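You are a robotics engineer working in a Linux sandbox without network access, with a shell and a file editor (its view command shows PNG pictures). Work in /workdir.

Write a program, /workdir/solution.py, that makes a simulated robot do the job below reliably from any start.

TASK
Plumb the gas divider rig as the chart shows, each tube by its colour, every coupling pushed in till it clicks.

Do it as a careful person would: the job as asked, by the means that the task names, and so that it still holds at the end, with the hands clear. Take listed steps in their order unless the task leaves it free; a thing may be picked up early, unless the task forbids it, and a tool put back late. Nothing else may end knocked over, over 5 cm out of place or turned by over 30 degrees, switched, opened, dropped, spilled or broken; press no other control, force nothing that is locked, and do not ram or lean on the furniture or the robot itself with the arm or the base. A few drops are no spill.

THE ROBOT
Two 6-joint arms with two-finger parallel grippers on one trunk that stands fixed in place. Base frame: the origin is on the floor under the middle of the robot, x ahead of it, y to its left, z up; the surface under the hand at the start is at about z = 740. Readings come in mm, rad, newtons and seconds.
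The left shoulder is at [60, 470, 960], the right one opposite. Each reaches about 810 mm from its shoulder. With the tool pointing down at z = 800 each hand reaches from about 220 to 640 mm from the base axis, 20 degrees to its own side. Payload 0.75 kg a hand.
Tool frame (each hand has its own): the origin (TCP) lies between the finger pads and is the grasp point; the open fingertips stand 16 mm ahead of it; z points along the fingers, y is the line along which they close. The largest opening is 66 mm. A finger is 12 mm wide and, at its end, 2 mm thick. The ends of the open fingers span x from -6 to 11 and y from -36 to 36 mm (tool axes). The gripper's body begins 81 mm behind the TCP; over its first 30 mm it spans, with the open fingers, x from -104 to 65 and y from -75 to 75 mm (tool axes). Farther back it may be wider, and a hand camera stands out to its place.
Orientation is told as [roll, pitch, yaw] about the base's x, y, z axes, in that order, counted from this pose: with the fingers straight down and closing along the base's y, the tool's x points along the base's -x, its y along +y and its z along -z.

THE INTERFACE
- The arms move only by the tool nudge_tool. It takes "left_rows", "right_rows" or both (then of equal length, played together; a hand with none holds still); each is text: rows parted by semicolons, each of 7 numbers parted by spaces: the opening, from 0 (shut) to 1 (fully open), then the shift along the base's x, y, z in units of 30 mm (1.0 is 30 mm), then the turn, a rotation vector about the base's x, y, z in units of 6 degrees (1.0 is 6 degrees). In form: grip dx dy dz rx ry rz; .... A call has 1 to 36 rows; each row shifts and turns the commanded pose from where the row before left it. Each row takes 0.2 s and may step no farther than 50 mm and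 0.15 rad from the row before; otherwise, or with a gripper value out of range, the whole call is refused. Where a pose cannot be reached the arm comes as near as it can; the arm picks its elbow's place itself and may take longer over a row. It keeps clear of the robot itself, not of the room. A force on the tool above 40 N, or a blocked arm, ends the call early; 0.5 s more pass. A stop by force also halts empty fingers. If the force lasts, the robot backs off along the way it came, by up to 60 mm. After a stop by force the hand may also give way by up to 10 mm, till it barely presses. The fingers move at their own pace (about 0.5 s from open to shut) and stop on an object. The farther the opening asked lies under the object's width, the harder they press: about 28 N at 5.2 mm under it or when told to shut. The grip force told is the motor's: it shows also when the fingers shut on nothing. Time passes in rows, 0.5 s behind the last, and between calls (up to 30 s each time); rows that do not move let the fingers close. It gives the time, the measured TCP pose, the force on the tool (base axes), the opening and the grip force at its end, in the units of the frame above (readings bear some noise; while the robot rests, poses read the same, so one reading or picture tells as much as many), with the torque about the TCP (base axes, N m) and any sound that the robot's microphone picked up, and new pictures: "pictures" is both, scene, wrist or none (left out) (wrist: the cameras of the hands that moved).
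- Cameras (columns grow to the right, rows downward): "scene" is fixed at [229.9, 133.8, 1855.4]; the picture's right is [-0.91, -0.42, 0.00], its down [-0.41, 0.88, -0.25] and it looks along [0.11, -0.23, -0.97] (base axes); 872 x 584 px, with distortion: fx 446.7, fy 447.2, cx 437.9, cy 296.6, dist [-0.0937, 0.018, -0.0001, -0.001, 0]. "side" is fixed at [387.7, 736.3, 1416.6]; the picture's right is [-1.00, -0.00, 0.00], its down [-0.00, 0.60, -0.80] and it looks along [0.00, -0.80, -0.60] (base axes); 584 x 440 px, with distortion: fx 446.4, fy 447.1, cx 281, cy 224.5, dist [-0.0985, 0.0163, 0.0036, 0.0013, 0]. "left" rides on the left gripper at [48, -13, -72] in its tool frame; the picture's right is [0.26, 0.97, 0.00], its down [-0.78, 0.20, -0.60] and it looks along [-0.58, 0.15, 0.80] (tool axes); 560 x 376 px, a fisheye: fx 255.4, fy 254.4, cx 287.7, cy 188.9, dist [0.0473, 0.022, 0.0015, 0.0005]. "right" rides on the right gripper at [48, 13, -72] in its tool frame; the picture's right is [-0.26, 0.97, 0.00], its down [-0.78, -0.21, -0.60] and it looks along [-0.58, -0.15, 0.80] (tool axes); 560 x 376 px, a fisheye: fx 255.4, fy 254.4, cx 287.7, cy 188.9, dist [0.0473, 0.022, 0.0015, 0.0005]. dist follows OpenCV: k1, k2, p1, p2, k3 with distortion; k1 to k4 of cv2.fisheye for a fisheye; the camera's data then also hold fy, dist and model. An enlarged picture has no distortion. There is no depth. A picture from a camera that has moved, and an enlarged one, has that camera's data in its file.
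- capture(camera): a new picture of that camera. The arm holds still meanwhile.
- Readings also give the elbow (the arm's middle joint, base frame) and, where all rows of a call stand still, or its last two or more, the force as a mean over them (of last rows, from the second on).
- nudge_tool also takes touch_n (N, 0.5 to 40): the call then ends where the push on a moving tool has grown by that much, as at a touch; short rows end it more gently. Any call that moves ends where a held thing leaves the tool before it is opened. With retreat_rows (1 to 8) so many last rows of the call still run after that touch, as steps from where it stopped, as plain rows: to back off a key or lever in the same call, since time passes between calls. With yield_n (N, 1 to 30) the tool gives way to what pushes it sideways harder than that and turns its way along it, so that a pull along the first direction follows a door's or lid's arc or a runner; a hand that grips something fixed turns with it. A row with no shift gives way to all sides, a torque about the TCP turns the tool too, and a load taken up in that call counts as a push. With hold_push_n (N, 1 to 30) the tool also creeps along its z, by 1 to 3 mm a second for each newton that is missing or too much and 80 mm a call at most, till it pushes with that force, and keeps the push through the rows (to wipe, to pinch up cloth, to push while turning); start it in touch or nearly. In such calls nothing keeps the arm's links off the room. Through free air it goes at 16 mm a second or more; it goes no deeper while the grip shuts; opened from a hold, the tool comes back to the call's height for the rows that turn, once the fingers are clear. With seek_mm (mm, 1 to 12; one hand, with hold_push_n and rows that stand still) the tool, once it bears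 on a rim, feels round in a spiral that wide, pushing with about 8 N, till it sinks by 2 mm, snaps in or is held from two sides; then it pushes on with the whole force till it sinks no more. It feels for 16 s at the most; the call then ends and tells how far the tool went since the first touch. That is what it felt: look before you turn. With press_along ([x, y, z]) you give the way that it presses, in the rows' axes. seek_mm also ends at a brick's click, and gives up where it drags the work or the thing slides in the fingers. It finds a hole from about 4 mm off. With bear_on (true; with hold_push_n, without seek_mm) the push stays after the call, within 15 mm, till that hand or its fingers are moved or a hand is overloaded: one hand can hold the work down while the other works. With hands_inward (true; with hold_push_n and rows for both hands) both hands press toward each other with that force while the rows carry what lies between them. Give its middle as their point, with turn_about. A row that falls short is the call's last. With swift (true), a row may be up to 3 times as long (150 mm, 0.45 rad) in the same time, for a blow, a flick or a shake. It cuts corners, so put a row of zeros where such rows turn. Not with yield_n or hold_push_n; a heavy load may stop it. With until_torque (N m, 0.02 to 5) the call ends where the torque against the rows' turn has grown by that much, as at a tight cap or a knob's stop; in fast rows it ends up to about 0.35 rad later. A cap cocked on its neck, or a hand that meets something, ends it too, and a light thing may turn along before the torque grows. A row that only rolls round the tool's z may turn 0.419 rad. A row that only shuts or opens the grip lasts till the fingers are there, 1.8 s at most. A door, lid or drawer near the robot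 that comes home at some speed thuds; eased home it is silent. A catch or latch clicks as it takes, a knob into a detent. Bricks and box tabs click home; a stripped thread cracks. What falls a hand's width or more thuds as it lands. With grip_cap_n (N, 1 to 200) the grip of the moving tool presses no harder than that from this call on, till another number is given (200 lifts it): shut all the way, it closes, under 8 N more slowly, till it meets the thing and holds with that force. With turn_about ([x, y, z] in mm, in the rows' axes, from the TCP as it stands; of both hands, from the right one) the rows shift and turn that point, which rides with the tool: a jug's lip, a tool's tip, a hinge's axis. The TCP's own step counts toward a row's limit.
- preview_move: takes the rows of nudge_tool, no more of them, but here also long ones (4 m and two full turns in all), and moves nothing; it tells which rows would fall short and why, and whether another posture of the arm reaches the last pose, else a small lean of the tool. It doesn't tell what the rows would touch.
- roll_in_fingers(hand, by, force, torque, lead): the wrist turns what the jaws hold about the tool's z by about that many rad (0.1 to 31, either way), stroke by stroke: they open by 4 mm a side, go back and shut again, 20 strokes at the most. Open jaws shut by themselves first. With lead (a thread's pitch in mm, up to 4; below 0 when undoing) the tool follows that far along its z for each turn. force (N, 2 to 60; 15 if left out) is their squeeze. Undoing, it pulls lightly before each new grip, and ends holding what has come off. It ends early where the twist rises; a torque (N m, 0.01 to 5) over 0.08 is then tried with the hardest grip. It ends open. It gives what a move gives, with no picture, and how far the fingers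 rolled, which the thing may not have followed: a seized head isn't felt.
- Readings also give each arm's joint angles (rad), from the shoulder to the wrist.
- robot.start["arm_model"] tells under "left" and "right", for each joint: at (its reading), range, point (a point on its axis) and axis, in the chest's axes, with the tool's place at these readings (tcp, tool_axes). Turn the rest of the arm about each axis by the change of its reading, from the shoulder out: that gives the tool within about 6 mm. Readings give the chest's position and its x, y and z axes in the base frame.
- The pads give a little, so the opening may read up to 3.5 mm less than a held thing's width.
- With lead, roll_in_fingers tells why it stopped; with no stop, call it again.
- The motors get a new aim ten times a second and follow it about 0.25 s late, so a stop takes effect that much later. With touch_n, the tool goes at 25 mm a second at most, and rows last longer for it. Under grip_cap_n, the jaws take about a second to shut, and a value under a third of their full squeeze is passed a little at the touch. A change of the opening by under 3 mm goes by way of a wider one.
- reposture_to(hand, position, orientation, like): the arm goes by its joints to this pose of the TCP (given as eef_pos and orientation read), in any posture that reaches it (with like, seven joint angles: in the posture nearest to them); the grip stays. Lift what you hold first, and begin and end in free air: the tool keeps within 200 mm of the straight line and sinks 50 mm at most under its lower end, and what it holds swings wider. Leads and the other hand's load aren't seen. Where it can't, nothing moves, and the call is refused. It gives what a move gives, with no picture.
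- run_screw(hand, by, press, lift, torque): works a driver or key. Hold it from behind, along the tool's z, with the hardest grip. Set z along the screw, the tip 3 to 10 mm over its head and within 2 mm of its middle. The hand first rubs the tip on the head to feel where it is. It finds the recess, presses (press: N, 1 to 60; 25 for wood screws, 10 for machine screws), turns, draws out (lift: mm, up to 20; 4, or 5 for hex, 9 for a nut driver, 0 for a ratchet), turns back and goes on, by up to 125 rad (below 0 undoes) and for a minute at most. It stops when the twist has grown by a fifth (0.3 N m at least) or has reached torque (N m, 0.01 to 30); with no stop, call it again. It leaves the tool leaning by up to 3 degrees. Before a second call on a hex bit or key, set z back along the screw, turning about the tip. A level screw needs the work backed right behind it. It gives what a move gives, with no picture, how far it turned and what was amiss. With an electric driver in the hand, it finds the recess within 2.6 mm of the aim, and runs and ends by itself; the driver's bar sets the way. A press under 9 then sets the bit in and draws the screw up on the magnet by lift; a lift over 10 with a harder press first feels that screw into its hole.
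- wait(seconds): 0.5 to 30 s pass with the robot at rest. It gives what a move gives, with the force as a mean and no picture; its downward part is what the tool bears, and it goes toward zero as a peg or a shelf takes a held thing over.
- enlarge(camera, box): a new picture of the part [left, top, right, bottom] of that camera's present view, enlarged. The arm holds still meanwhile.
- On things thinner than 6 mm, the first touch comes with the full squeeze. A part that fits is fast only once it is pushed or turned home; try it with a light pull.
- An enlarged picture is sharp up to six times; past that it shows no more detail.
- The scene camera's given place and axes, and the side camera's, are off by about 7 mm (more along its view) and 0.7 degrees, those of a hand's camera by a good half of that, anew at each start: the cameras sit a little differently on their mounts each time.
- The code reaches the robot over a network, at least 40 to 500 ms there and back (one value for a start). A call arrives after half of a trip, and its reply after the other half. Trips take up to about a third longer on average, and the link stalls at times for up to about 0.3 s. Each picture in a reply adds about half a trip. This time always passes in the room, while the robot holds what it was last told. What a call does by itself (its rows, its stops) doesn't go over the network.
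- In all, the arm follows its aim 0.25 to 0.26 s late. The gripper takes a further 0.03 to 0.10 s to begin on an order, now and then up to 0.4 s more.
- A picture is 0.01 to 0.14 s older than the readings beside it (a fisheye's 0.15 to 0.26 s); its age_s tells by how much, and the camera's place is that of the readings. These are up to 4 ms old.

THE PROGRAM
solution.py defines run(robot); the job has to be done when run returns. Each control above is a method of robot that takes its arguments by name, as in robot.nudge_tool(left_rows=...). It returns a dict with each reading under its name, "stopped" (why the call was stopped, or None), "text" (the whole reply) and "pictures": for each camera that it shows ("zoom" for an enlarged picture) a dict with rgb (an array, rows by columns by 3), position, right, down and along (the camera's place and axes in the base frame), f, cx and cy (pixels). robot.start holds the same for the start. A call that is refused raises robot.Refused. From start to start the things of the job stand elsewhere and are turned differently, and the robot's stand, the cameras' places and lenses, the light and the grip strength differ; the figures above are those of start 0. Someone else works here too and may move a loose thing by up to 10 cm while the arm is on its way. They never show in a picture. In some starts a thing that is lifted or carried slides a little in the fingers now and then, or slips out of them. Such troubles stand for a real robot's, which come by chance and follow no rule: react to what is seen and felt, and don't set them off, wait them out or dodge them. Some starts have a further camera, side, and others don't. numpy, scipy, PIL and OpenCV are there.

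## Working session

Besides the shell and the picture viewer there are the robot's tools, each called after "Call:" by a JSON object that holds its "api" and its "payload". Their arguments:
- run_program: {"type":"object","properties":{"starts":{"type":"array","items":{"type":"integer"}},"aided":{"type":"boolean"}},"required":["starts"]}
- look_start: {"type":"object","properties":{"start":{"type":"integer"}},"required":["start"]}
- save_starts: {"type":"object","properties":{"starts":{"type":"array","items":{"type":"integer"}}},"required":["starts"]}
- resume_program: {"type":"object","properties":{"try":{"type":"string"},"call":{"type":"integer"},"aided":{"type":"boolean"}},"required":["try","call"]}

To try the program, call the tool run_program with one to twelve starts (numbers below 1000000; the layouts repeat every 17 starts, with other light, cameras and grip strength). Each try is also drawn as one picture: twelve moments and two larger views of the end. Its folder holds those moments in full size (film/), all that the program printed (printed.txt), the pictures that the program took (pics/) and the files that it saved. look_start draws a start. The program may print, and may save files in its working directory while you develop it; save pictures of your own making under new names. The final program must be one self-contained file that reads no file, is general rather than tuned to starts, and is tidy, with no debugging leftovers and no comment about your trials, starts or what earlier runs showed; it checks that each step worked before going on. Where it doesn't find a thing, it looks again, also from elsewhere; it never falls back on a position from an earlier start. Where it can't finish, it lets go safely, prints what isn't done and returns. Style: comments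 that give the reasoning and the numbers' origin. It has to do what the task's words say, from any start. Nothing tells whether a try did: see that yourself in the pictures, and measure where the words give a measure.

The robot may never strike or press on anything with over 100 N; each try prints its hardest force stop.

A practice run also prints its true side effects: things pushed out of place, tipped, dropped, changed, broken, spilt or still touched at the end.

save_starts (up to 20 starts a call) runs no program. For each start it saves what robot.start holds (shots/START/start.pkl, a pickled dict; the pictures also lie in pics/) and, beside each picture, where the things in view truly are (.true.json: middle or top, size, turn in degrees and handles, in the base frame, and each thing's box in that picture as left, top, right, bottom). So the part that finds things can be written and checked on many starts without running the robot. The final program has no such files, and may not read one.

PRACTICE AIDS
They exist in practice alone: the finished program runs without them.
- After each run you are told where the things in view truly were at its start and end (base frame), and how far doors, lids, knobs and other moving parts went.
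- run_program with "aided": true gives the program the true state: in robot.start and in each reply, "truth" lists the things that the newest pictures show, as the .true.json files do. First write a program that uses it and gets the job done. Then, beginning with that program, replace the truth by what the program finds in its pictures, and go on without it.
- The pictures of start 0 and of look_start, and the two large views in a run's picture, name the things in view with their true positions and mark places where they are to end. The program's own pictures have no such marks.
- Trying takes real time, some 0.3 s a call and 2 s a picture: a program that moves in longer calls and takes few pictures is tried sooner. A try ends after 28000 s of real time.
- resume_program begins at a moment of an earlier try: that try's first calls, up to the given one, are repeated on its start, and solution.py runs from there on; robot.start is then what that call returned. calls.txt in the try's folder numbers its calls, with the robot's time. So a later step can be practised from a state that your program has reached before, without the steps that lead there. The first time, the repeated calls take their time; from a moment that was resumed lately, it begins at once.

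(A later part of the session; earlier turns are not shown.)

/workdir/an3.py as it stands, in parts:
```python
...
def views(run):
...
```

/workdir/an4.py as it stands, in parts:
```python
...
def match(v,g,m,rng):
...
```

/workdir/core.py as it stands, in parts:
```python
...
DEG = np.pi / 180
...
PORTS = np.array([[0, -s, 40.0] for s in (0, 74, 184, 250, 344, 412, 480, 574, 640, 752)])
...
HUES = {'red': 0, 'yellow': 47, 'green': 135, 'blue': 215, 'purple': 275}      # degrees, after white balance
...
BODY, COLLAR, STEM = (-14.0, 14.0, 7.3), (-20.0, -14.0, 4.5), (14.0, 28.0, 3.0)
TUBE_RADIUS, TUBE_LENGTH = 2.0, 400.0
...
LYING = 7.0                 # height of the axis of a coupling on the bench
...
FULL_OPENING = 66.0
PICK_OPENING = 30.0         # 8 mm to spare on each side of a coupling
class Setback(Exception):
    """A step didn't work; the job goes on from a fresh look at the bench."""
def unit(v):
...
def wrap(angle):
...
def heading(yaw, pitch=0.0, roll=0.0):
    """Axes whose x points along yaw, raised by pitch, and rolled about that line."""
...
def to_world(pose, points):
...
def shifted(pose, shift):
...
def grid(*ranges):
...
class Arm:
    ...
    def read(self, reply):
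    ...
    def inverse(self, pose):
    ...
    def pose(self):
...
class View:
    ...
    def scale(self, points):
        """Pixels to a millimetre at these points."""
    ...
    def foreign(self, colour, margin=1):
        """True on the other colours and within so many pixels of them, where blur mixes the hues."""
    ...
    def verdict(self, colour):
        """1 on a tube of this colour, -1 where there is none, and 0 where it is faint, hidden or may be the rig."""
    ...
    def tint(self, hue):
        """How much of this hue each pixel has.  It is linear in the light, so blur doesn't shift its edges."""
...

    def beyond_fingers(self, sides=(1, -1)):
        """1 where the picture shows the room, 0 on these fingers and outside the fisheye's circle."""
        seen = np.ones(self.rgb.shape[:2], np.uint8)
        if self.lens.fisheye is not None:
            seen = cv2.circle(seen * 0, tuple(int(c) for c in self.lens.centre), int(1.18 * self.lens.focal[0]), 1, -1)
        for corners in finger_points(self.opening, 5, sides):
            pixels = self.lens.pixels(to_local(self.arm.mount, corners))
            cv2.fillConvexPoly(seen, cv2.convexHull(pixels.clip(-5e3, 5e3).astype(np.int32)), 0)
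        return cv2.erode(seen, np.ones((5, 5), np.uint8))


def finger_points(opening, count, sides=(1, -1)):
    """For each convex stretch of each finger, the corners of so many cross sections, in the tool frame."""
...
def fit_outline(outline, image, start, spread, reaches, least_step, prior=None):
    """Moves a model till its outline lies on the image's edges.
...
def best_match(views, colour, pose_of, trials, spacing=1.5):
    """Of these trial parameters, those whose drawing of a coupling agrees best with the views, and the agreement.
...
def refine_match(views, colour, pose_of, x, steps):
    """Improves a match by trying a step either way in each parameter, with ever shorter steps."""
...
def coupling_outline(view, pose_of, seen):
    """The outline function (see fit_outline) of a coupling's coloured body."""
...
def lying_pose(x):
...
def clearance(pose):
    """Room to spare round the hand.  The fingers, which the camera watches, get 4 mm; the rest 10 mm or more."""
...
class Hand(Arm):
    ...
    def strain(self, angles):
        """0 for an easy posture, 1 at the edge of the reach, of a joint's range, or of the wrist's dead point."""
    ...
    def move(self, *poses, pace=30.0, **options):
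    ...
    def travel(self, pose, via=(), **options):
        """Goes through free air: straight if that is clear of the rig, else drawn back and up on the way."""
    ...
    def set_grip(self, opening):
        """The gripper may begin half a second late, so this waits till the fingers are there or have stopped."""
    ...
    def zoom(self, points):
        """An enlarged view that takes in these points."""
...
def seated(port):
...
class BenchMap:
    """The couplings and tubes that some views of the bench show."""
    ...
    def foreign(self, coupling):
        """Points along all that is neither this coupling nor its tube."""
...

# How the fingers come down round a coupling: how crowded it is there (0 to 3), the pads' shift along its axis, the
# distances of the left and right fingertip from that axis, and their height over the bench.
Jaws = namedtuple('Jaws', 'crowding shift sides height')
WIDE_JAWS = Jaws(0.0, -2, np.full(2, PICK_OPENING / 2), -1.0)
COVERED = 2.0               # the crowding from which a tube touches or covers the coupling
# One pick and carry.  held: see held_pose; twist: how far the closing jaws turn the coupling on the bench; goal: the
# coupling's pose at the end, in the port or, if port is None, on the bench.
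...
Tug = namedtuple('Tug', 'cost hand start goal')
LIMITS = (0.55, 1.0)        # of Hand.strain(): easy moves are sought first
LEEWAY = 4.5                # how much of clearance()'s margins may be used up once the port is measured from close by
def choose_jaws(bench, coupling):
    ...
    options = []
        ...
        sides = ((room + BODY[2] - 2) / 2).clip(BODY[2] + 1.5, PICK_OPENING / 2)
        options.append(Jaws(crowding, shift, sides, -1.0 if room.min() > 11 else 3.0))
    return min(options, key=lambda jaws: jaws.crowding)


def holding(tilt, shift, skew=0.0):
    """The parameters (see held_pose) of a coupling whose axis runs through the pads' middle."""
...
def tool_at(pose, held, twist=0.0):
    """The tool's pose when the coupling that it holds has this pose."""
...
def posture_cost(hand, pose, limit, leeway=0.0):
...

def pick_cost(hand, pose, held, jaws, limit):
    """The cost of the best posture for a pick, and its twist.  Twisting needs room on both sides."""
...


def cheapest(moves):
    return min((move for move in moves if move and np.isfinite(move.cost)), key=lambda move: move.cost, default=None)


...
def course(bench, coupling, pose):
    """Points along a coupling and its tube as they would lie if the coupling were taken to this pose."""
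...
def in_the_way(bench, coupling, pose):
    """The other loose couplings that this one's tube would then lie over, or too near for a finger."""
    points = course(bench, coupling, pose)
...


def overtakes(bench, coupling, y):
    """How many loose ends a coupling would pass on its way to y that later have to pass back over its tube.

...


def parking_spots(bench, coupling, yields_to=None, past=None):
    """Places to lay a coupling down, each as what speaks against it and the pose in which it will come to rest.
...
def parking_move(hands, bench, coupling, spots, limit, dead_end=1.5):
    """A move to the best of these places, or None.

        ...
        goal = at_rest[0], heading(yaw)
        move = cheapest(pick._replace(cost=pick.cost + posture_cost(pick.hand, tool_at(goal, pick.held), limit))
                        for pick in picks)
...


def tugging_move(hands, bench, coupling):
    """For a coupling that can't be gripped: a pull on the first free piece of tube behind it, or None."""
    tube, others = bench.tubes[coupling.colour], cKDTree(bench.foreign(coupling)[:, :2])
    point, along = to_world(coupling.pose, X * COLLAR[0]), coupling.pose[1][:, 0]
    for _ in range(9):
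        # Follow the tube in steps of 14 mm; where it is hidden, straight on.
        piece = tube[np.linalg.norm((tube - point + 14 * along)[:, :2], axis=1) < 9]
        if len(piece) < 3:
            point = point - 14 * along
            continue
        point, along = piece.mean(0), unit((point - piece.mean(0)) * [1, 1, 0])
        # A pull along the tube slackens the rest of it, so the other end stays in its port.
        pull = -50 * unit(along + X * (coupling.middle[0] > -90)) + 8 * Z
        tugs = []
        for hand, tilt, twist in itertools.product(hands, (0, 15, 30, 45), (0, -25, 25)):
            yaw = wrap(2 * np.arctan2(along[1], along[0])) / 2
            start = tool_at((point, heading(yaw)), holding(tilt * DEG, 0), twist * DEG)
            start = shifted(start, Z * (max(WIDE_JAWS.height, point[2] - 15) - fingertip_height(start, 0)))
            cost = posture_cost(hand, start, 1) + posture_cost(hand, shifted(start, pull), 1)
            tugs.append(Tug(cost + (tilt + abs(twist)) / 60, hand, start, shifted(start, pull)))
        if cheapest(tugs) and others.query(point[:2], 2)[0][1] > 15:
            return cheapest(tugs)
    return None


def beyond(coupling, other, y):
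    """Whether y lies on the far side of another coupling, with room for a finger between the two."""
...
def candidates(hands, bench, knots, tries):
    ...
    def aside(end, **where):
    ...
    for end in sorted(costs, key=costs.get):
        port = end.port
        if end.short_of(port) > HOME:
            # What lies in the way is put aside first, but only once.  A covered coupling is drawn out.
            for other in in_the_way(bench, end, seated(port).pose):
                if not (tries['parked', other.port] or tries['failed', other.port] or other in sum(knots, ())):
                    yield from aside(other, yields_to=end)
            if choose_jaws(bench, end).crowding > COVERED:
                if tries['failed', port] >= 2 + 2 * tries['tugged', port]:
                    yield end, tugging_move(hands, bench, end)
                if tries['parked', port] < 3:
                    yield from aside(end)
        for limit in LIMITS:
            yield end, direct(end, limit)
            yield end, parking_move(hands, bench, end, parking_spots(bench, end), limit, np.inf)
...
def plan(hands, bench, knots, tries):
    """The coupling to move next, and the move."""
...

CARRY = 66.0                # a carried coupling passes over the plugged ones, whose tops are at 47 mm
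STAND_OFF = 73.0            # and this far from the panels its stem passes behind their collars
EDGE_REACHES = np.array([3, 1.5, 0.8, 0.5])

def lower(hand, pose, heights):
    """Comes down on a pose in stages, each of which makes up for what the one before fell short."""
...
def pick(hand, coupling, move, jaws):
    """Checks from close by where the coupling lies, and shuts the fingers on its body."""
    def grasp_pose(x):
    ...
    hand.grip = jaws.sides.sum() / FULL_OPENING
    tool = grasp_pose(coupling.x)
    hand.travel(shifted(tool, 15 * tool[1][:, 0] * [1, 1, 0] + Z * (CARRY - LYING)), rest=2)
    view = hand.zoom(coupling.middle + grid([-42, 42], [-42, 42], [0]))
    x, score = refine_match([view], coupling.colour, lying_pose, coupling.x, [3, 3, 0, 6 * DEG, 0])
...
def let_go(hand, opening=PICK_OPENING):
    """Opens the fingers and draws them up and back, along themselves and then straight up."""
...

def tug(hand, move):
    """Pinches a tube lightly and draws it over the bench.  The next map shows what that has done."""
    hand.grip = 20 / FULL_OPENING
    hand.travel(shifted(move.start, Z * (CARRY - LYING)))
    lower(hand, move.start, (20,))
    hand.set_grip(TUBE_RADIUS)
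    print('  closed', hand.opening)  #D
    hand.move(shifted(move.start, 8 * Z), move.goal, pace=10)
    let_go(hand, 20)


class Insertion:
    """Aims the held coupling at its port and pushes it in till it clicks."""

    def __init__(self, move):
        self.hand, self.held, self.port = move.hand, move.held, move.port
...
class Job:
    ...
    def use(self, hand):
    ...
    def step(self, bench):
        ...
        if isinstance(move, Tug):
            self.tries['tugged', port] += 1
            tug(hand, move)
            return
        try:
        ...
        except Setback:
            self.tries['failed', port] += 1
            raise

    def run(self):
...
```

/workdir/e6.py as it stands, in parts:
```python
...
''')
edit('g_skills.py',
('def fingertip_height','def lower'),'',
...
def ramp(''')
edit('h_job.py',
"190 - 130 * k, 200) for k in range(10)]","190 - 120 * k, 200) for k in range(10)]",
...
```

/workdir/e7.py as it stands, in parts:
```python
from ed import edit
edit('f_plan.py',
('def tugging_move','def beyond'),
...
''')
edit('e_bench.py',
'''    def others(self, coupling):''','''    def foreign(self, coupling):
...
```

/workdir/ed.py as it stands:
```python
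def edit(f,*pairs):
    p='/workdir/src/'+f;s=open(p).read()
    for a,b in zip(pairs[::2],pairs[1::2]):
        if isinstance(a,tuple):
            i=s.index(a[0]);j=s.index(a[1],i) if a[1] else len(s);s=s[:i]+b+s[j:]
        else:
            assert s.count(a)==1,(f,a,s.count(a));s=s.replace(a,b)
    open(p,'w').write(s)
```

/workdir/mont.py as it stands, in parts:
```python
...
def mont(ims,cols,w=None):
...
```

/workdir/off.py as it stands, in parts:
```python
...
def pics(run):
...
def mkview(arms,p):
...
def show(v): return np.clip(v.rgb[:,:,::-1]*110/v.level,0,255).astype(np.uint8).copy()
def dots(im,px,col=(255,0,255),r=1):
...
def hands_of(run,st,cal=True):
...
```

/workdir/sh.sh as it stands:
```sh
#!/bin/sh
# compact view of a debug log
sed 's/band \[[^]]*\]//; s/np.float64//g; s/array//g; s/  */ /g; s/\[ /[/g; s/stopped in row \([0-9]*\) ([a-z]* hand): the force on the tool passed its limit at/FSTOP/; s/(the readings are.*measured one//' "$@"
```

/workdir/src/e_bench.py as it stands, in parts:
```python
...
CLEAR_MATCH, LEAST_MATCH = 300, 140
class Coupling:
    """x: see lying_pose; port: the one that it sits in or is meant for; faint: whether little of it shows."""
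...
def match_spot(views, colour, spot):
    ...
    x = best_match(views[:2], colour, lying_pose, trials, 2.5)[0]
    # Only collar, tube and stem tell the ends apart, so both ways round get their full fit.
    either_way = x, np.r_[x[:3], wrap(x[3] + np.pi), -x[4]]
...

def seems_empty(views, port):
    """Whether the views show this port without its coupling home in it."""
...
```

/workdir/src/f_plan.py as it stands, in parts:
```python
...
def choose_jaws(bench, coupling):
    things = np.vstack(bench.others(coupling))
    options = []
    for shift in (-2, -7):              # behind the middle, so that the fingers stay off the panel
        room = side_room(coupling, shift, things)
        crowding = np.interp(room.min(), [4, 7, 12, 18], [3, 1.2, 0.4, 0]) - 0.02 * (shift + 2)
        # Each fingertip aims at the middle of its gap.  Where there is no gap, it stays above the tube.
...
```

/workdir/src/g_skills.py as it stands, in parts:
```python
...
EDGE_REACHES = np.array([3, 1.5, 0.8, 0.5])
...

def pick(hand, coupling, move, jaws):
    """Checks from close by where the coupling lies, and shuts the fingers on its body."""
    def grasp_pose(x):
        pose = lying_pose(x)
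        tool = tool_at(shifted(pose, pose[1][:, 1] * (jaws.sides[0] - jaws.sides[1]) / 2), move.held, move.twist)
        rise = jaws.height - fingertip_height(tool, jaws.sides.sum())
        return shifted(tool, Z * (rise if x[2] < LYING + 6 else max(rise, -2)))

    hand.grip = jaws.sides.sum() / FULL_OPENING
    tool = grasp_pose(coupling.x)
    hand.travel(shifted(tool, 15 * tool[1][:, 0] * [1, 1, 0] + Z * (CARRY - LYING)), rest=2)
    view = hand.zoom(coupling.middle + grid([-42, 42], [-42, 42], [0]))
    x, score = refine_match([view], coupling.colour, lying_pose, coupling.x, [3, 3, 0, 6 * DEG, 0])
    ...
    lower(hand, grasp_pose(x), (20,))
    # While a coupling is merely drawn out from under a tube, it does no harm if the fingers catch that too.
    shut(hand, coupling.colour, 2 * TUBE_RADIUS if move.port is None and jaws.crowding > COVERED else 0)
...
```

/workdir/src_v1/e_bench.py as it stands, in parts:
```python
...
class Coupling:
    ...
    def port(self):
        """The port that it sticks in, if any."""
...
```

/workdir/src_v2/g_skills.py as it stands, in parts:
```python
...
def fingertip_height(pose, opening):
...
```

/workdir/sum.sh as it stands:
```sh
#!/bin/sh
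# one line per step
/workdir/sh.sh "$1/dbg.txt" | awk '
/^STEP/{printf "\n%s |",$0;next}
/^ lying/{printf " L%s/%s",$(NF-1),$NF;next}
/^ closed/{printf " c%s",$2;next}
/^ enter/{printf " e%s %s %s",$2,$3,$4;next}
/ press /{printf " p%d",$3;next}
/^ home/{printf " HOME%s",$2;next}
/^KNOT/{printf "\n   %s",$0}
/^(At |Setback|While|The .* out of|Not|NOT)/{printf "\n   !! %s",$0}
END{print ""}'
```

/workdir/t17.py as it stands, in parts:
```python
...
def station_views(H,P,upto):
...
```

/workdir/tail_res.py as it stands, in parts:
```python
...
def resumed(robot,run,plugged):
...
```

```bash
cd /workdir && cat > e8.py <<'EOF'
from ed import edit
edit('f_plan.py',
('# How the fingers come down','COVERED ='),
'''# How the fingers come down round a coupling: how crowded it is there (0 to 3), the pads' shift along its axis, the
# distances of the left and right fingertip from that axis, their height over the bench, and the ports in use.
Jaws = namedtuple('Jaws', 'crowding shift sides height plugged')
WIDE_JAWS = Jaws(0.0, -2, np.full(2, PICK_OPENING / 2), -1.0, [])
TUG_OPENING = 20.0
''',
"-1.0 if room.min() > 11 else 3.0))","-1.0 if room.min() > 11 else 3.0, list(bench.plugged)))",
('def pick_cost','def cheapest'),
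'''def above(pose):
    """Where the hand pauses before it comes down on this pose; from there its camera sees past the fingertips."""
    return shifted(pose, 15 * pose[1][:, 0] * [1, 1, 0] + Z * (CARRY - LYING))


def descent_cost(hand, pose, limit, opening=0.0, plugged=()):
    """The cost of a posture that the hand comes down on.  The fingers mustn't meet a plugged coupling on the way."""
    cost = posture_cost(hand, pose, limit)
    if np.isinf(cost) or hand.strain(hand.inverse(above(pose))) > 1:
        return np.inf
    x, y, z = to_world(pose, np.vstack(finger_points(opening, 8))).T
    near = y[(x > COLLAR[0] - BODY[1] - 3) & (z < PORTS[0, 2] + BODY[2])]
    return np.inf if any((abs(near - PORTS[port, 1]) < BODY[2] + 2).any() for port in plugged) else cost


def pick_cost(hand, pose, held, jaws, limit):
    """The cost of the best posture for a pick, and its twist.  Twisting needs room on both sides."""
    twists = (0, -10, 10, -20, 20) if jaws.sides.min() >= PICK_OPENING / 2 else (0,)
    return min((descent_cost(hand, tool_at(pose, held, twist * DEG), limit, jaws.sides.sum(), jaws.plugged)
                + (twist / 30) ** 2, twist * DEG) for twist in twists)


''',
"pick.cost + posture_cost(pick.hand,","pick.cost + descent_cost(pick.hand,",
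"            cost = posture_cost(hand, start, 1) + posture_cost(hand, shifted(start, pull), 1)\n            tugs.append(Tug(cost + (tilt + abs(twist)) / 60, hand, start, shifted(start, pull)))",
"            goal = shifted(start, pull)\n            cost = descent_cost(hand, start, 1, TUG_OPENING, bench.plugged) + descent_cost(hand, goal, 1)\n            tugs.append(Tug(cost + (tilt + abs(twist)) / 60, hand, start, goal))",
('''            # What lies in the way is put aside first, but''','''        for limit in LIMITS:
            yield end, direct'''),
'''            # What lies in the way is put aside first, but only once.
            for other in in_the_way(bench, end, seated(port).pose):
                if not (tries['parked', other.port] or tries['failed', other.port] or other in sum(knots, ())):
                    yield from aside(other, yields_to=end)
            # A coupling that is covered, or keeps failing where it lies, is drawn out: by its body, else by its tube.
            if streak > 2:
                yield end, tugging_move(hands, bench, end)
            if streak in (2, 4) or (choose_jaws(bench, end).crowding > COVERED and tries['parked', port] < 3):
                yield from aside(end)
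''',
"        port = end.port\n","        port, streak = end.port, tries['streak', end.port]\n")
edit('g_skills.py',
'''    tool = grasp_pose(coupling.x)
    hand.travel(shifted(tool, 15 * tool[1][:, 0] * [1, 1, 0] + Z * (CARRY - LYING)), rest=2)
''','''    hand.travel(above(grasp_pose(coupling.x)), rest=2)
''',
('def tug(','class Insertion'),
'''def tug(hand, move):
    """Pinches a tube and draws it over the bench."""
    hand.grip = TUG_OPENING / FULL_OPENING
    hand.travel(above(move.start))
    lower(hand, move.start, (20,))
    hand.set_grip(0)
    print('  closed', hand.opening)  #D
    if hand.opening > 2 * TUBE_RADIUS:
        hand.set_grip(TUG_OPENING)
        raise Setback('the fingers caught more than one tube')
    hand.move(shifted(move.start, 8 * Z), move.goal, pace=10)
    let_go(hand, TUG_OPENING)


''',
('CARRY = 66','EDGE_REACHES ='),'')
edit('f_plan.py','LIMITS = (','''CARRY = 66.0                # a carried coupling passes over the plugged ones, whose tops are at 47 mm
STAND_OFF = 73.0            # and this far from the panels its stem passes behind their collars
LIMITS = (''')
edit('h_job.py',
'''            self.tries['tugged', port] += 1
''','''            self.tries['tugged', port] += 1
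            self.tries['streak', port] = 0
''',
'''            self.tries['failed', port] += 1
            raise
''','''            self.tries.update([('failed', port), ('streak', port)])
            raise
        self.tries['streak', port] = 0
''')
EOF
python3 e8.py && ./build.sh && cat core.py tail_res.py > solution.py && cat >> solution.py <<'EOF'
def run(robot):
    job=resumed(robot,'015_start29',set(range(10))-{4});job.active=job.hands[1]
    job.run()
EOF
cat > t18.py <<'EOF'
from t17 import *
run='runs/015_start29';st,lg,P=pics(run);H=hands_of(run,st);hs=list(H.values())
P2=pics('runs/018_start29')[2]
for PP,n,pl in ((P2,29,set(range(10))-{4}),(P,24,set())):
    with contextlib.redirect_stdout(io.StringIO()): b=BenchMap(station_views(H,PP,n),pl)
    t=time.time();c,m=plan(hs,b,[],Counter());print(c.colour,c.middle,type(m).__name__,m.goal[0],time.time()-t)
    t=time.time();m=parking_move(hs,b,b.loose[1%len(b.loose)],parking_spots(b,b.loose[1%len(b.loose)]),.55);print(m and m.goal[0],time.time()-t)
EOF
python3 t18.py | cut -c1-200
```

```text
   option 1.65 red [ -32. -101.    7.] 4 None 0.95 []Traceback (most recent call last):
  File "/workdir/t18.py", line 6, in <module>
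    t=time.time();c,m=plan(hs,b,[],Counter());print(c.colour,c.middle,type(m).__name__,m.goal[0],time.time()-t)
                      ~~~~^^^^^^^^^^^^^^^^^^^
  File "/workdir/core.py", line 1428, in plan
    raise Setback('no loose coupling is in sight and in reach')
core.Setback: no loose coupling is in sight and in reach
```

```bash
cd /workdir && cat > e9.py <<'EOF'
from ed import edit
edit('f_plan.py',
('def pick_cost','def cheapest'),
'''def spread(jaws, twist):
    """The fingertips' distances from a coupling's axis.  One that lies askew between them needs more."""
    return np.maximum(jaws.sides, BODY[2] + 1.5 + 17 * abs(twist))


def pick_cost(hand, pose, held, jaws, limit):
    """The cost of the best posture for a pick, and its twist.  Only at need may the fingers push tubes aside."""
    return min((descent_cost(hand, tool_at(pose, held, twist), limit, spread(jaws, twist).sum(), jaws.plugged)
                + (twist / (30 * DEG)) ** 2, twist) for twist in np.array([0, -10, 10, -20, 20, -35, 35]) * DEG
               if limit >= 1 or (spread(jaws, twist) == jaws.sides).all())


''',
"[3, 1.2, 0.4, 0]) - 0.02 * (shift + 2)","[3, 1.2, 0.4, 0]) + 0.1 * ((shift < -2) != by_panel)",
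"    options = []\n    for shift in","    options, by_panel = [], coupling.middle[0] > -42\n    for shift in")
edit('g_skills.py',
'''    def grasp_pose(x):''','''    sides = spread(jaws, move.twist)

    def grasp_pose(x):''',
"(jaws.sides[0] - jaws.sides[1])","(sides[0] - sides[1])",
"fingertip_height(tool, jaws.sides.sum())","fingertip_height(tool, sides.sum())",
"hand.grip = jaws.sides.sum()","hand.grip = sides.sum()")
EOF
python3 e9.py && ./build.sh && sed -i 's/m.goal\[0\],time.time()-t)$/m.goal[0],m and m[2:4],time.time()-t)/' t18.py && python3 t18.py | cut -c1-200; sed -n '352,354p' runs/018_start29/calls.txt; ./sh.sh runs/018_start29/dbg.txt | grep "^ 20 left"
```

```text
   option 1.75 red [ -32. -101.    7.] 4 None 1.05 []
352 703.3 s nudge_tool
353 705.8 s nudge_tool
354 708.2 s nudge_tool
 20 left [-65.5 -92.3 80.6] err [1.8 0. -3.3] [0.4 0.4 -0. ] q [-33 36 95 7 36 -11] dq [1 15 -13 2 9 1] F [-2.5 2.5 -9.2] 24.1 703.3Traceback (most recent call last):
  File "/workdir/t18.py", line 6, in <module>
    t=time.time();c,m=plan(hs,b,[],Counter());print(c.colour,c.middle,type(m).__name__,m.goal[0],m and m[2:4],time.time()-t)
                      ~~~~^^^^^^^^^^^^^^^^^^^
  File "/workdir/core.py", line 1433, in plan
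    raise Setback('no loose coupling is in sight and in reach')
core.Setback: no loose coupling is in sight and in reach
```

```bash
cd /workdir && cat > t19.py <<'EOF'
from t17 import *
run='runs/015_start29';st,lg,P=pics(run);H=hands_of(run,st);hs=list(H.values());h=hs[0]
pose=lying_pose(np.array([-32,-101,7,-35*DEG,0]))
for tilt in (0,15,25,30,35,40,45):
  print(tilt,end=' ')
  for tw in (-10,0,10,20,35):
    t=tool_at(pose,holding(tilt*DEG,-7),tw*DEG);op=np.maximum([8.8,15],8.8+17*abs(tw*DEG)).sum()
    x,y,z=to_world(t, np.vstack(finger_points(op, 8))).T
    near=y[(x>-37)&(z<47.3)]
    print('| %3d c%3d s%.2f/%.2f p%3d'%(tw,clearance(t),h.strain(h.inverse(t)),h.strain(h.inverse(above(t))),abs(near+74).min() if len(near) else 99),end=' ')
  print()
EOF
python3 t19.py
```

```text
0 | -10 c-30 s0.00/0.00 p  0 |   0 c-30 s0.00/0.00 p  0 |  10 c-26 s0.00/0.00 p  1 |  20 c-15 s0.00/0.00 p  0 |  35 c-11 s0.00/0.00 p  0 
15 | -10 c-25 s0.00/0.00 p  0 |   0 c-19 s0.00/0.00 p  1 |  10 c -8 s0.00/0.00 p  1 |  20 c  2 s0.00/0.00 p  0 |  35 c 10 s0.00/0.00 p  0 
25 | -10 c-20 s0.48/0.00 p  0 |   0 c -8 s0.73/0.18 p  0 |  10 c  3 s0.75/0.20 p  1 |  20 c 16 s0.53/0.01 p  0 |  35 c 28 s0.00/0.00 p  0 
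30 | -10 c-15 s0.83/0.41 p  0 |   0 c -3 s1.29/0.77 p  0 |  10 c  9 s1.35/0.80 p  0 |  20 c 23 s0.92/0.48 p  1 |  35 c 24 s0.13/0.00 p  0 
35 | -10 c-11 s0.83/0.69 p  0 |   0 c  1 s1.30/1.28 p  0 |  10 c 15 s1.37/1.36 p  0 |  20 c 16 s0.92/0.79 p  0 |  35 c 16 s0.11/0.00 p  0 
40 | -10 c -6 s0.45/0.64 p  0 |   0 c  7 s0.89/1.22 p  0 |  10 c  8 s1.15/1.30 p  1 |  20 c  8 s0.52/0.75 p  0 |  35 c  8 s0.00/0.00 p  2 
45 | -10 c -2 s0.70/0.28 p  0 |   0 c  0 s1.08/0.82 p  0 |  10 c  0 s1.27/1.09 p  1 |  20 c  0 s0.75/0.37 p  0 |  35 c  0 s0.30/0.00 p  2 
```

```bash
cd /workdir && cat > e10.py <<'EOF'
from ed import edit
edit('f_plan.py',
('def tugging_move','def beyond'),
'''def tugging_move(hands, bench, coupling):
    """For a coupling that can't be gripped: a pull on the freest piece of tube behind it, or None."""
    tube, others = bench.tubes[coupling.colour], cKDTree(bench.foreign(coupling)[:, :2])
    point, along = to_world(coupling.pose, X * COLLAR[0]), coupling.pose[1][:, 0]
    tugs = []
    for step in range(9):
        # Follow the tube in steps of 14 mm; where it is hidden, straight on.
        piece = tube[np.linalg.norm((tube - point + 14 * along)[:, :2], axis=1) < 9]
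        if len(piece) < 3:
            point = point - 14 * along
            continue
        point, along = piece.mean(0), unit((point - piece.mean(0)) * [1, 1, 0])
        pose = point, heading(wrap(2 * np.arctan2(along[1], along[0])) / 2)
        crowding = max(0, 18 - others.query(point[:2], 2)[0][1]) / 3
        # A pull along the tube slackens the rest of it, so the other end stays in its port.
        pull = -50 * unit(along + X * (coupling.middle[0] > -90)) + 8 * Z
        for hand, tilt, twist in itertools.product(hands, (0, 15, 30, 45), (0, -25, 25)):
            start = tool_at(pose, holding(tilt * DEG, 0), twist * DEG)
            start = shifted(start, Z * (max(WIDE_JAWS.height, point[2] - 15) - fingertip_height(start, 0)))
            goal = shifted(start, pull)
            cost = descent_cost(hand, start, 1, TUG_OPENING, bench.plugged) + descent_cost(hand, goal, 1)
            tugs.append(Tug(cost + crowding + step / 10 + (tilt + abs(twist)) / 60, hand, start, goal))
    return cheapest(tugs)


''',
('''    """The other loose couplings that this one's tube would then''','def overtakes'),
'''    """The other loose couplings that it would then leave no room for a finger; more is needed beside its body."""
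    points = course(bench, coupling, pose)
    return [other for other in bench.loose if other is not coupling
            and (np.linalg.norm((points - other.middle)[:, :2], axis=1).min() < 22
                 or np.linalg.norm((to_world(pose, X * BODY[0]) - other.middle)[:2]) < 34)]


''',
"TUG_OPENING = 20.0","TUG_OPENING = 16.0")
EOF
python3 e10.py && ./build.sh && python3 t18.py | cut -c1-200; cat core.py tail_res.py > solution.py && cat >> solution.py <<'EOF'
def run(robot):
    job=resumed(robot,'015_start29',set(range(10))-{4})
    job.run()
EOF
```

```text
   option 1.75 red [ -32. -101.    7.] 4 None 1.05 []
red [ -31.61 -101.19    7.  ] Tug [-107.1   -65.29   24.65] ((array([-59.64, -81.01,  16.65]), array([[-0.77,  0.6 ,  0.21],
       [ 0.58,  0.8 , -0.15],
       [-0.26,  0.  , -0.97]])), (array([-107.1 ,  -65.29,   24.65]), array([[-0.77,  0.6 ,  0.21],
       [ 0.58,  0.8 , -0.15],
       [-0.26,  0.  , -0.97]]))) 1.5843427181243896
None None 0.3124873638153076
   option 0.16 red [-93. -60.   7.] 0 ('left', np.float64(0.16)) 0.0 []
   option 2.05 yellow [-108. -190.    7.] 1 ('left', np.float64(0.05)) 0.0 ['red']
   option 2.19 green [ -36. -648.    7.] 6 ('right', np.float64(0.12)) 0.0 ['purple']
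   option 3.60 purple [ -98. -472.    7.] 9 ('right', np.float64(0.1)) 0.0 ['green']
   option 4.12 green [ -59. -725.    7.] 7 ('right', np.float64(0.12)) 0.0 []
red [-92.6  -60.28   7.  ] Move [-14.   0.  40.] (array([ 1.62,  0.  , 11.68,  0.35,  0.  ]), np.float64(0.17453292519943295)) 1.2670707702636719
[ -90. -132.    7.] (array([ 1.57,  0.  , 11.52,  0.26,  0.  ]), np.float64(0.0)) 0.832693338394165
```

Call:
{"api": "resume_program", "payload": {"try": "018_start29", "call": 352}}

```text
start 29: the program ran to its end; ended at 1207 s after 233 calls; force stops 1, the hardest at 40 N; side effects: none; picture: runs/019_start29/film.png
truly, at the start (base frame, mm): yellow tube middle [275.0, 174.0, 744.0]; yellow coupling middle [409.0, 140.0, 747.0], turned -120.0 degrees; yellow coupling middle [374.0, 73.0, 747.0], turned -118.0 degrees; red tube middle [289.0, 236.0, 744.0]; red coupling middle [425.0, 273.0, 747.0], turned -92.0 degrees; red coupling middle [421.0, 196.0, 747.0], turned -92.0 degrees; blue tube middle [317.0, -13.0, 744.0]; blue coupling middle [439.0, 72.0, 747.0], turned -88.0 degrees; blue coupling middle [442.0, -8.0, 747.0], turned -88.0 degrees; green tube middle [342.0, -317.0, 743.0]; green coupling middle [482.0, -318.0, 747.0], turned -107.0 degrees; green coupling middle [459.0, -394.0, 747.0], turned -107.0 degrees; purple tube middle [290.0, -87.0, 743.0]; purple coupling middle [427.0, -61.0, 747.0], turned -96.0 degrees; purple coupling middle [420.0, -140.0, 747.0], turned -96.0 degrees
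truly, at the end (base frame, mm): yellow tube middle [382.0, 168.0, 756.0]; yellow coupling middle [503.0, 258.0, 780.0], turned -91.0 degrees; yellow coupling middle [503.0, 148.0, 780.0], turned -90.0 degrees; red tube middle [403.0, 165.0, 759.0]; red coupling middle [502.0, 332.0, 780.0], turned -90.0 degrees; red coupling middle [503.0, -12.0, 780.0], turned -89.0 degrees; blue tube middle [376.0, -23.0, 757.0]; blue coupling middle [502.0, 82.0, 780.0], turned -90.0 degrees; blue coupling middle [503.0, -80.0, 780.0], turned -89.0 degrees; green tube middle [371.0, -202.0, 758.0]; green coupling middle [503.0, -148.0, 780.0], turned -90.0 degrees; green coupling middle [502.0, -242.0, 780.0], turned -89.0 degrees; purple tube middle [371.0, -369.0, 757.0]; purple coupling middle [503.0, -308.0, 780.0], turned -90.0 degrees; purple coupling middle [503.0, -420.0, 780.0], turned -90.0 degrees; bridge tube middle [378.0, 830.0, 773.0], turned -90.0 degrees
```

```bash
cd /workdir && cp core.py solution.py; ./sum.sh runs/019_start29 | uniq -c; python3 mont.py v/a.png 2 760 runs/019_start29/map*.png
```

```text
      1 
      1 STEP 10 TUG red [-31. -102. 7.] left [-58. -81. 17.] [-105. -65. 25.] | c2.1
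      1    !! The yellow coupling has come out of supply AIR.
      1 STEP 34 red [-58. -77. 7.] -15 -> 4 park [-70. -112. 7.] 0 left [15. 0.] 0 0.54 -2 [8.8 15. ] 3.0 | L485/0.96 c12.8
      1 STEP 51 yellow [-70. -88. 7.] 29 -> 1 left [30. 0.] 0 0.01 -2 [15. 9.3] -1.0 | L390/0.43 c13.2 e[2. -2.8 -4.6] p10 p17 p22 p25 p28 p32 p37 p42
      1    !! At supply AIR, the left arm FSTOP 40 N  HOME[11.5
      1 STEP 82 TUG red [-26. -95. 7.] left [-82. -76. 15.] [-132. -71. 23.] | c2.7
      1    !! The yellow coupling has come out of supply AIR.
      1 STEP 106 yellow [-64. -71. 7.] 7 -> 1 left [30. 0.] 0 0.01 -2 [15. 8.9] -1.0 | L360/0.47 c12.8
      1    !! Setback: the yellow coupling doesn't show properly in the fingers
      1 STEP 135 yellow [-53. -73. 7.] -171 -> 1 park [-110. -42. 7.] 20 left [15. 180.] 0 0.79 -2 [15. 15.] -1.0 | L459/0.99 c12.6
      1 STEP 151 yellow [-96. -53. 7.] -129 -> 1 park [-90. -52. 7.] 20 left [0. 0.] 0 0.21 -2 [15. 15.] -1.0 | L524/0.97 c12.8
      1 STEP 169 yellow [-78. -49. 7.] -9 -> 1 left [20. 0.] 10 0.25 -2 [13.3 15. ] -1.0 | L452/1.0 c12.6 e[1. -0.8 -1.2] p10 e[3.8 -0.1 0.4] p10 p17 p22 HOME[12.6
      1 STEP 199 red [-53. -8. 7.] 58 -> 4 left [35. 0.] -10 0.26 -2 [8.9 15. ] -1.0 | L497/1.0 c14.5 e[2.3 -1.8 -1.9] p10 p17 p22 p25 p28 HOME[12.1
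```

View /workdir/v/a.png

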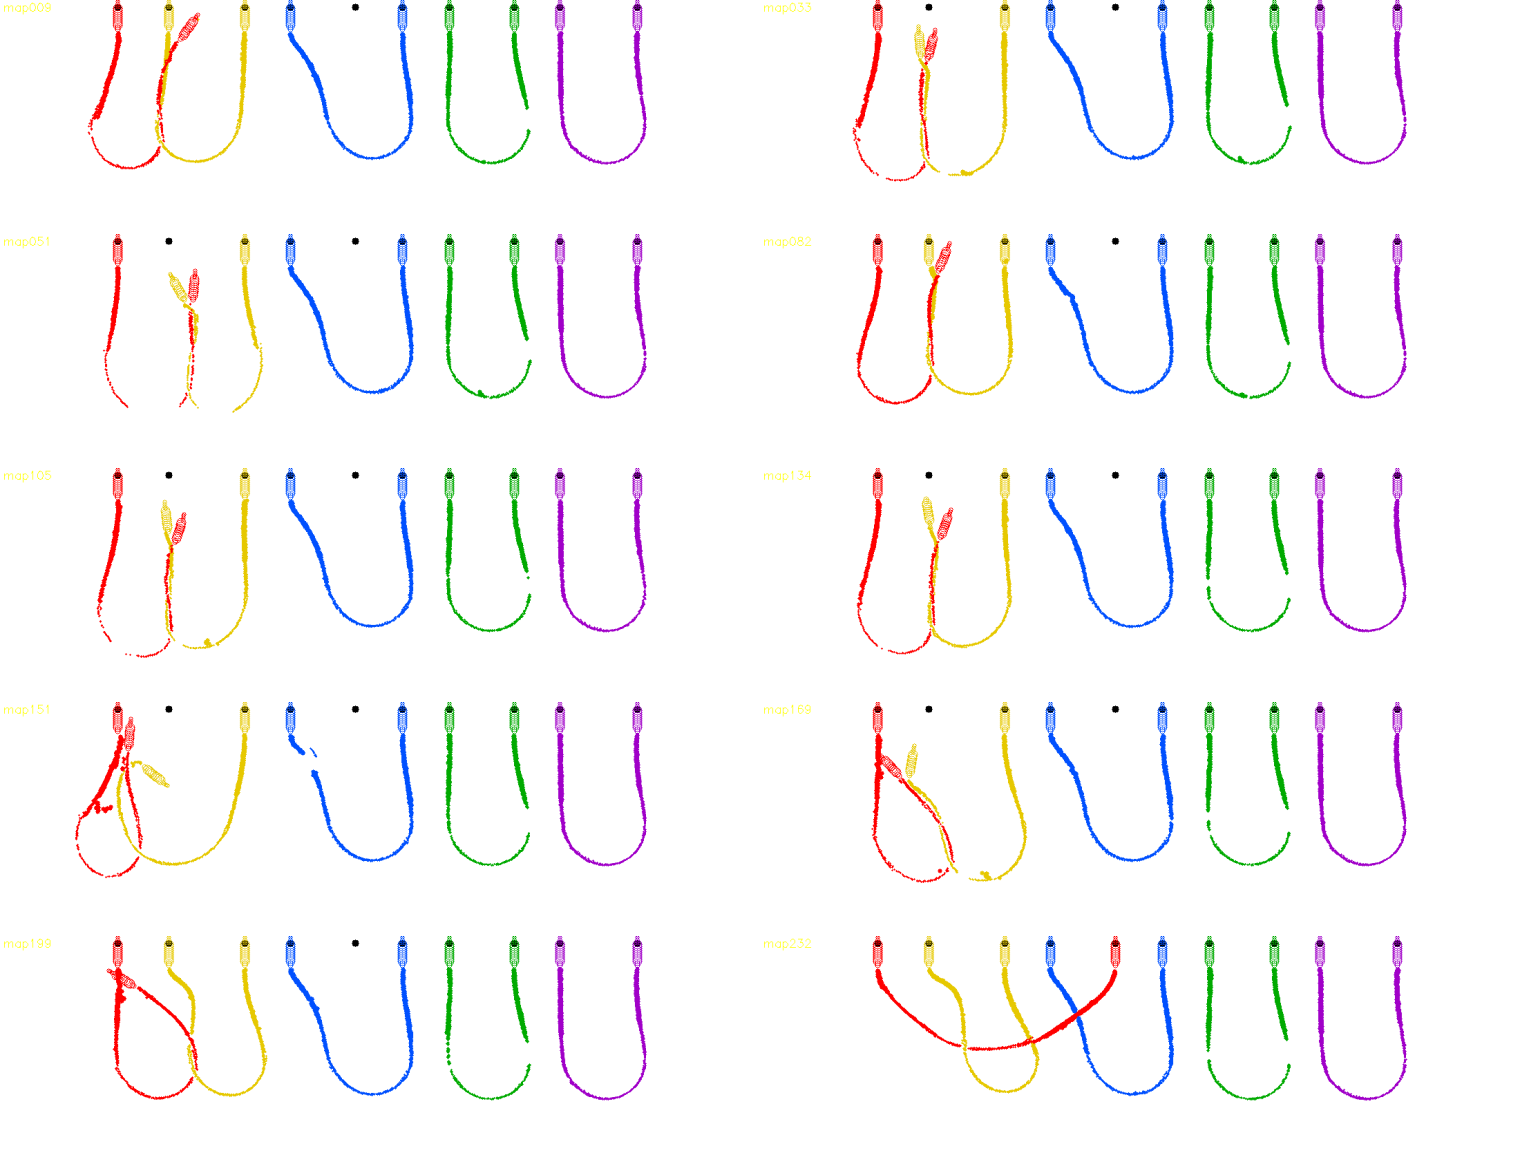

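```bash
cd /workdir && ./sh.sh runs/019_start29/dbg.txt | grep -n "spot yellow\|lying\|held\|STEP" | sed -n '6,32p' | cut -c1-190; cat > t20.py <<'EOF'
from t17 import *
def lyings(run):
    out=[];txt=open(run+'/dbg.txt').read().split('\n')
    for i,l in enumerate(txt):
        if l.startswith('STEP') and 'TUG' not in l:
            v=[float(a) for a in re.findall(r'-?\d+\.?\d*',l.split('->')[0])];col=l.split()[2];x0=np.r_[v[1:4],v[4]*DEG,0]
        if l.startswith('  lying'):
            v=[float(a) for a in re.findall(r'-?\d+\.?\d*',l)];out.append((int(txt[i-1].split()[0])+1,col,x0,np.r_[v[:3],v[3]*DEG,v[4]*DEG],v[-1]))
    return out
if __name__=='__main__':
    st=pics('runs/015_start29')[0];H=hands_of('runs/015_start29',st);run='runs/019_start29';P=pics(run)[2];ims=[]
    for n,col,x0,x,f in lyings(run):
        if col!='yellow' or n>140:continue
        v=mkview(H,[p for p in P if p[0]==n][0]);im=show(v)
        for y,c in ((x0,(255,0,0)),(x,(255,0,255))):
            fn,nn=coupling_outline(v,lying_pose,v.seen)(y);dots(im,fn(y),c,2)
        ims+=[im,cv2.cvtColor(((v.verdict(col)+1)*100).astype(np.uint8),cv2.COLOR_GRAY2BGR)]
    cv2.imwrite('v/a.png',mont(ims[::2]+ims[1::2],3,450))
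EOF
python3 t20.py
```

```text
59: spot yellow [-242.2 -132.6 7. ] [-238.7 -126.3 7. ] [102. 0.] 94 1
60: spot yellow [-238.6 -83.6 21. ] [-233.8 -81.4 7. ] [36. 0.] 109 2
65:STEP 34 red [-58. -77. 7.] -15 -> 4 park [-70. -112. 7.] 0 left [15. 0.] 0 0.54 -2 [8.8 15. ] 3.0
67: lying [-59. -75.4 9.1] [-16.7 -1. ] moved [-1.3 1.5 2.1] 55 485 0.96
87: spot yellow [-65.4 -83.6 7. ] [-69.7 -87.8 7. ] [29. 0.] 489 3
88: spot yellow [-241.7 -114.3 7. ] [-233.9 -105.8 7. ] [13. 0.] 132 1
91:STEP 51 yellow [-70. -88. 7.] 29 -> 1 left [30. 0.] 0 0.01 -2 [15. 9.3] -1.0
93: lying [-76. -90.7 13.3] [32.9 6.4] moved [-6.3 -2.9 6.3] 56 390 0.43
101: held [(([-3.6, 0.4, 21.7]), ([24.2, 0.5]), 0.37), (([-0.6, -1.2, 22.5]), ([45.9, 6.3]), 0.9)] [3.6 0. 15.9] 45 125
104: held [(([-0.8, -1.2, 22.7]), ([45.7, 6.6]), 0.88), (([-0.8, -1.2, 22.7]), ([45.8, 6.5]), 0.87)] [-5.4 -1.2 26.4] 38 200
135:STEP 82 TUG red [-26. -95. 7.] left [-82. -76. 15.] [-132. -71. 23.]
154: spot yellow [-61.1 -69.9 7. ] [-65.3 -71.4 7. ] [7. 0.] 438 3
155: spot yellow [-89.6 -71.1 17. ] [-72.6 -71.2 7. ] [9. 0.] 371 3
172: spot yellow [-61.3 -69.9 7. ] [-64.1 -70.7 7. ] [7. 0.] 418 3
173: spot yellow [-239.2 -80.1 9. ] [-236.5 -79.6 7. ] [18. 0.] 111 2
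174: spot yellow [-245.6 -142.3 7. ] [-245.6 -147.3 7. ] [102. 0.] 70 1
179:STEP 106 yellow [-64. -71. 7.] 7 -> 1 left [30. 0.] 0 0.01 -2 [15. 8.9] -1.0
181: lying [-68.9 -70.9 12. ] [6.2 3.6] moved [-4.8 -0.2 5. ] 59 360 0.47
189: held [(([2.4, 0. , 10. ]), ([33. , -0.3]), 0.33), (([-3.3, 0.1, 10.8]), ([12.6, 1.6]), 0.14)] [-3.9 0. 14.7] 17 105
213: spot yellow [-55.7 -73.4 7. ] [-52.9 -72.7 7. ] [-171. 0.] 421 3
214: spot yellow [-85. -78.3 17. ] [-67.6 -73.6 7. ] [16. 0.] 400 3
215: spot yellow [-249. -117.8 7. ] [-248. -110.8 7. ] [60. 0.] 111 2
219:STEP 135 yellow [-53. -73. 7.] -171 -> 1 park [-110. -42. 7.] 20 left [15. 180.] 0 0.79 -2 [15. 15.] -1.0
221: lying [-57.9 -72. 13.3] [-173.3 20.1] moved [-5. 0.7 6.3] 67 459 0.99
243: spot yellow [-96.7 -55.2 7. ] [-95.7 -52.7 7. ] [-129. 0.] 616 3
244: spot yellow [-172.7 -158.9 7. ] [-167.7 -156.4 7. ] [-23. 0.] 56 2
247:STEP 151 yellow [-96. -53. 7.] -129 -> 1 park [-90. -52. 7.] 20 left [0. 0.] 0 0.21 -2 [15. 15.] -1.0
```

View /workdir/v/a.png

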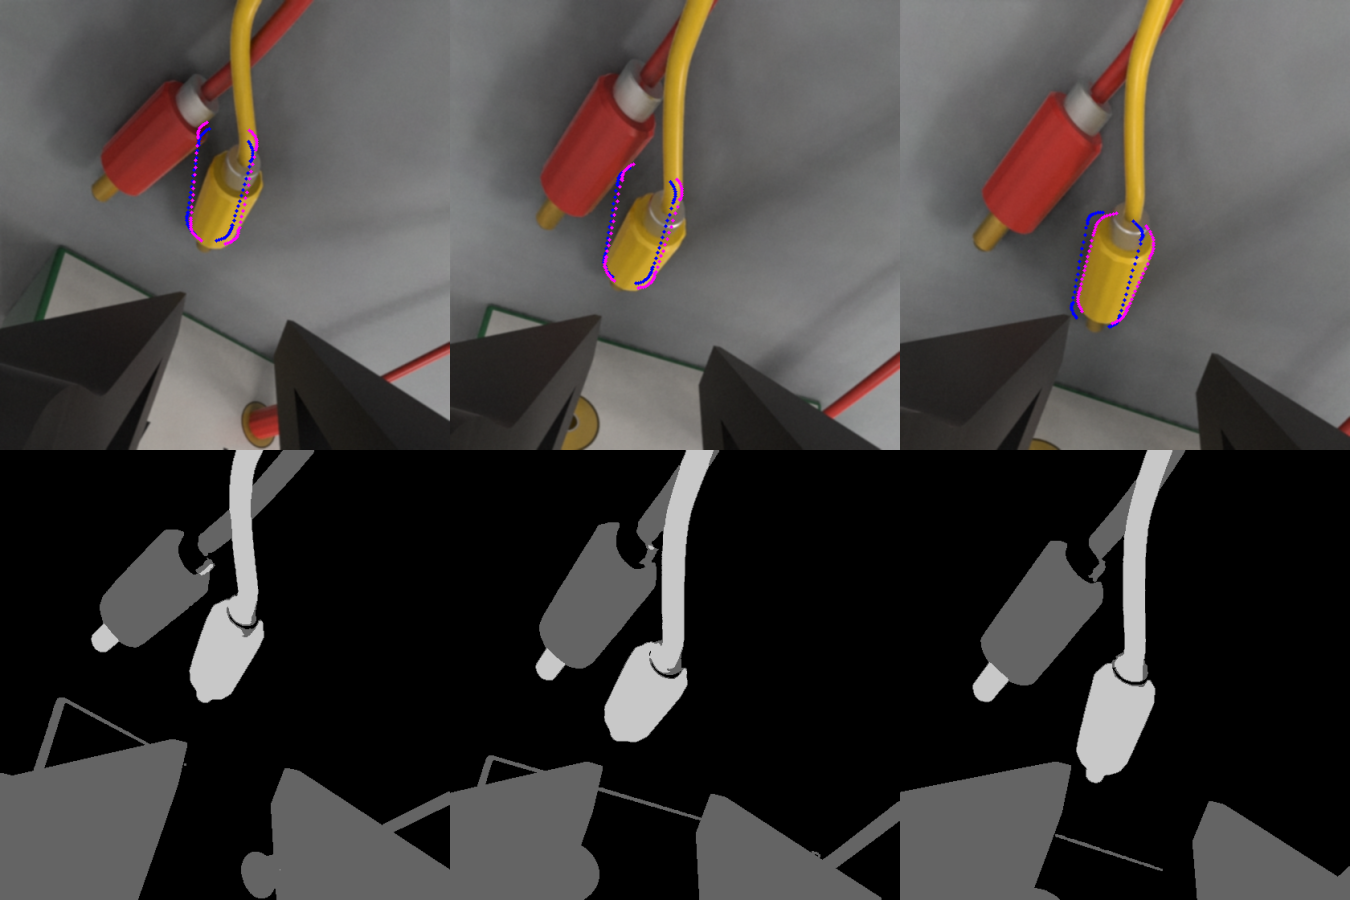

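```bash
cd /workdir && cat > e11.py <<'EOF'
from ed import edit
edit('e_bench.py',
('''    # Only collar, tube and stem tell''','def seems_empty'),
'''    # Only collar, tube and stem tell the ends apart, so both ways round get their full fit.  Where these hardly
    # show, the stem points at the rig: the tubes' loops lie toward the robot.
    reverse = best_match(views[:2], colour, lying_pose, trials[np.cos(trials[:, 3] - x[3]) < -0.9], 2.5)[0]
    return max((refine_match(views, colour, lying_pose, y, steps) for y in (x, reverse)),
               key=lambda match: match[1] + 25 * np.cos(match[0][3]))


''')
edit('g_skills.py',
'def pick(hand,','''def measure_lying(view, coupling):
    """Where a coupling lies exactly, by a close view.  It may stand on its stem, with its tail propped on a tube."""
    colour, pixel = coupling.colour, view.scale(coupling.middle)
    outline = coupling_outline(view, lying_pose, view.seen * ~view.foreign(colour, int(pixel)))
    propped = [np.r_[coupling.x[:2], STEM[2] + STEM[1] * np.sin(dip), coupling.x[3], -dip] for dip in (0.3, 0.6)]
    best, best_share = None, 0.4
    for start in [coupling.x] + propped:
        x, score = refine_match([view], colour, lying_pose, start, [4, 4, 0, 7 * DEG, 0])
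        if score > LEAST_MATCH:
            x, found = fit_outline(outline, view.tint(HUES[colour]), x, np.array([5, 5, 2, 8 * DEG, 3 * DEG]),
                                   pixel * EDGE_REACHES, 0.04)
            print('  lying', x[:3].round(1), (x[3:] / DEG).round(1), 'moved', (x - coupling.x)[:3].round(1), len(found), round(score), found.mean().round(2))  #D
            if found.sum() > max(15, best_share * len(found)):
                best, best_share = x, found.mean() + 0.15       # a later guess has to be clearly better
        if best_share >= 1:
            break
    if best is None:
        raise Setback("the %s coupling doesn't show where it was seen" % colour)
    return best


def pick(hand,''',
('''    view = hand.zoom(coupling.middle + grid([-42''','''    # While a coupling is merely'''),
'''    x = measure_lying(hand.zoom(coupling.middle + grid([-42, 42], [-42, 42], [0])), coupling)
    if np.isinf(posture_cost(hand, grasp_pose(x), 1.1, LEEWAY)):
        x[3:] = coupling.x[3:]          # the hand keeps the heading that was planned
    lower(hand, grasp_pose(x), (20,))
''')
EOF
python3 e11.py && ./build.sh && cat > t21.py <<'EOF'
from t20 import *
st=pics('runs/015_start29')[0];H=hands_of('runs/015_start29',st);run='runs/019_start29';P=pics(run)[2];ims=[]
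for n,col,x0,x,f in lyings(run):
    v=mkview(H,[p for p in P if p[0]==n][0]);im=show(v)
    if abs(x0[3])>2.8:x0[3]+=np.pi
    print(n,col,f);y=measure_lying(v,Coupling(col,x0))
V=station_views(H,P,134);b=BenchMap(V,set(range(10))-{1,4})
EOF
python3 t21.py
```

```text
36 red 0.96
  lying [-59.  -75.4   9.1] [-16.7  -1. ] moved [-1.   1.6  2.1] 55 482 0.96
53 yellow 0.43
  lying [-76.5 -90.8  11.3] [34.5  1.4] moved [-6.5 -2.8  4.3] 59 382 0.41
  lying [-71.4 -85.9  12.8] [ 23.7 -15.6] moved [-1.4  2.1  5.8] 70 284 1.0
108 yellow 0.47
  lying [-70.3 -71.2  12.8] [6.6 3.1] moved [-6.3 -0.2  5.8] 58 339 0.53
  lying [-64.9 -68.9  13.5] [ -1.  -18.2] moved [-0.9  2.1  6.5] 70 250 1.0
137 yellow 0.99
  lying [-60.3 -72.2  12.4] [ 6.1 -7.4] moved [-7.3  0.8  5.4] 68 417 0.57
  lying [-59.2 -72.2  14.2] [  6.8 -21.1] moved [-6.2  0.8  7.2] 69 330 1.0
153 yellow 0.97
  lying [-94.3 -51.7   9.8] [-132.    -6.3] moved [1.7 1.3 2.8] 66 527 0.97
171 yellow 1.0
  lying [-79.2 -46.6  10.3] [-10.   -7.7] moved [-1.2  2.4  3.3] 68 444 1.0
201 red 1.0
  lying [-53.8  -7.2   8.6] [59.7 -1.8] moved [-0.8  0.8  1.6] 66 512 1.0
      spot red [-73.7 -99.6  11. ] [-73.5 -97.2   7. ] [-20.   0.] 551 3
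      spot yellow [-55.7 -73.4   7. ] [-59.9 -73.4   7. ] [7. 0.] 420 3
      spot yellow [-85.  -78.3  17. ] [-67.6 -73.6   7. ] [16.  0.] 400 3
      spot yellow [-249.  -117.8    7. ] [-248.  -110.8    7. ] [60.  0.] 111 2
```

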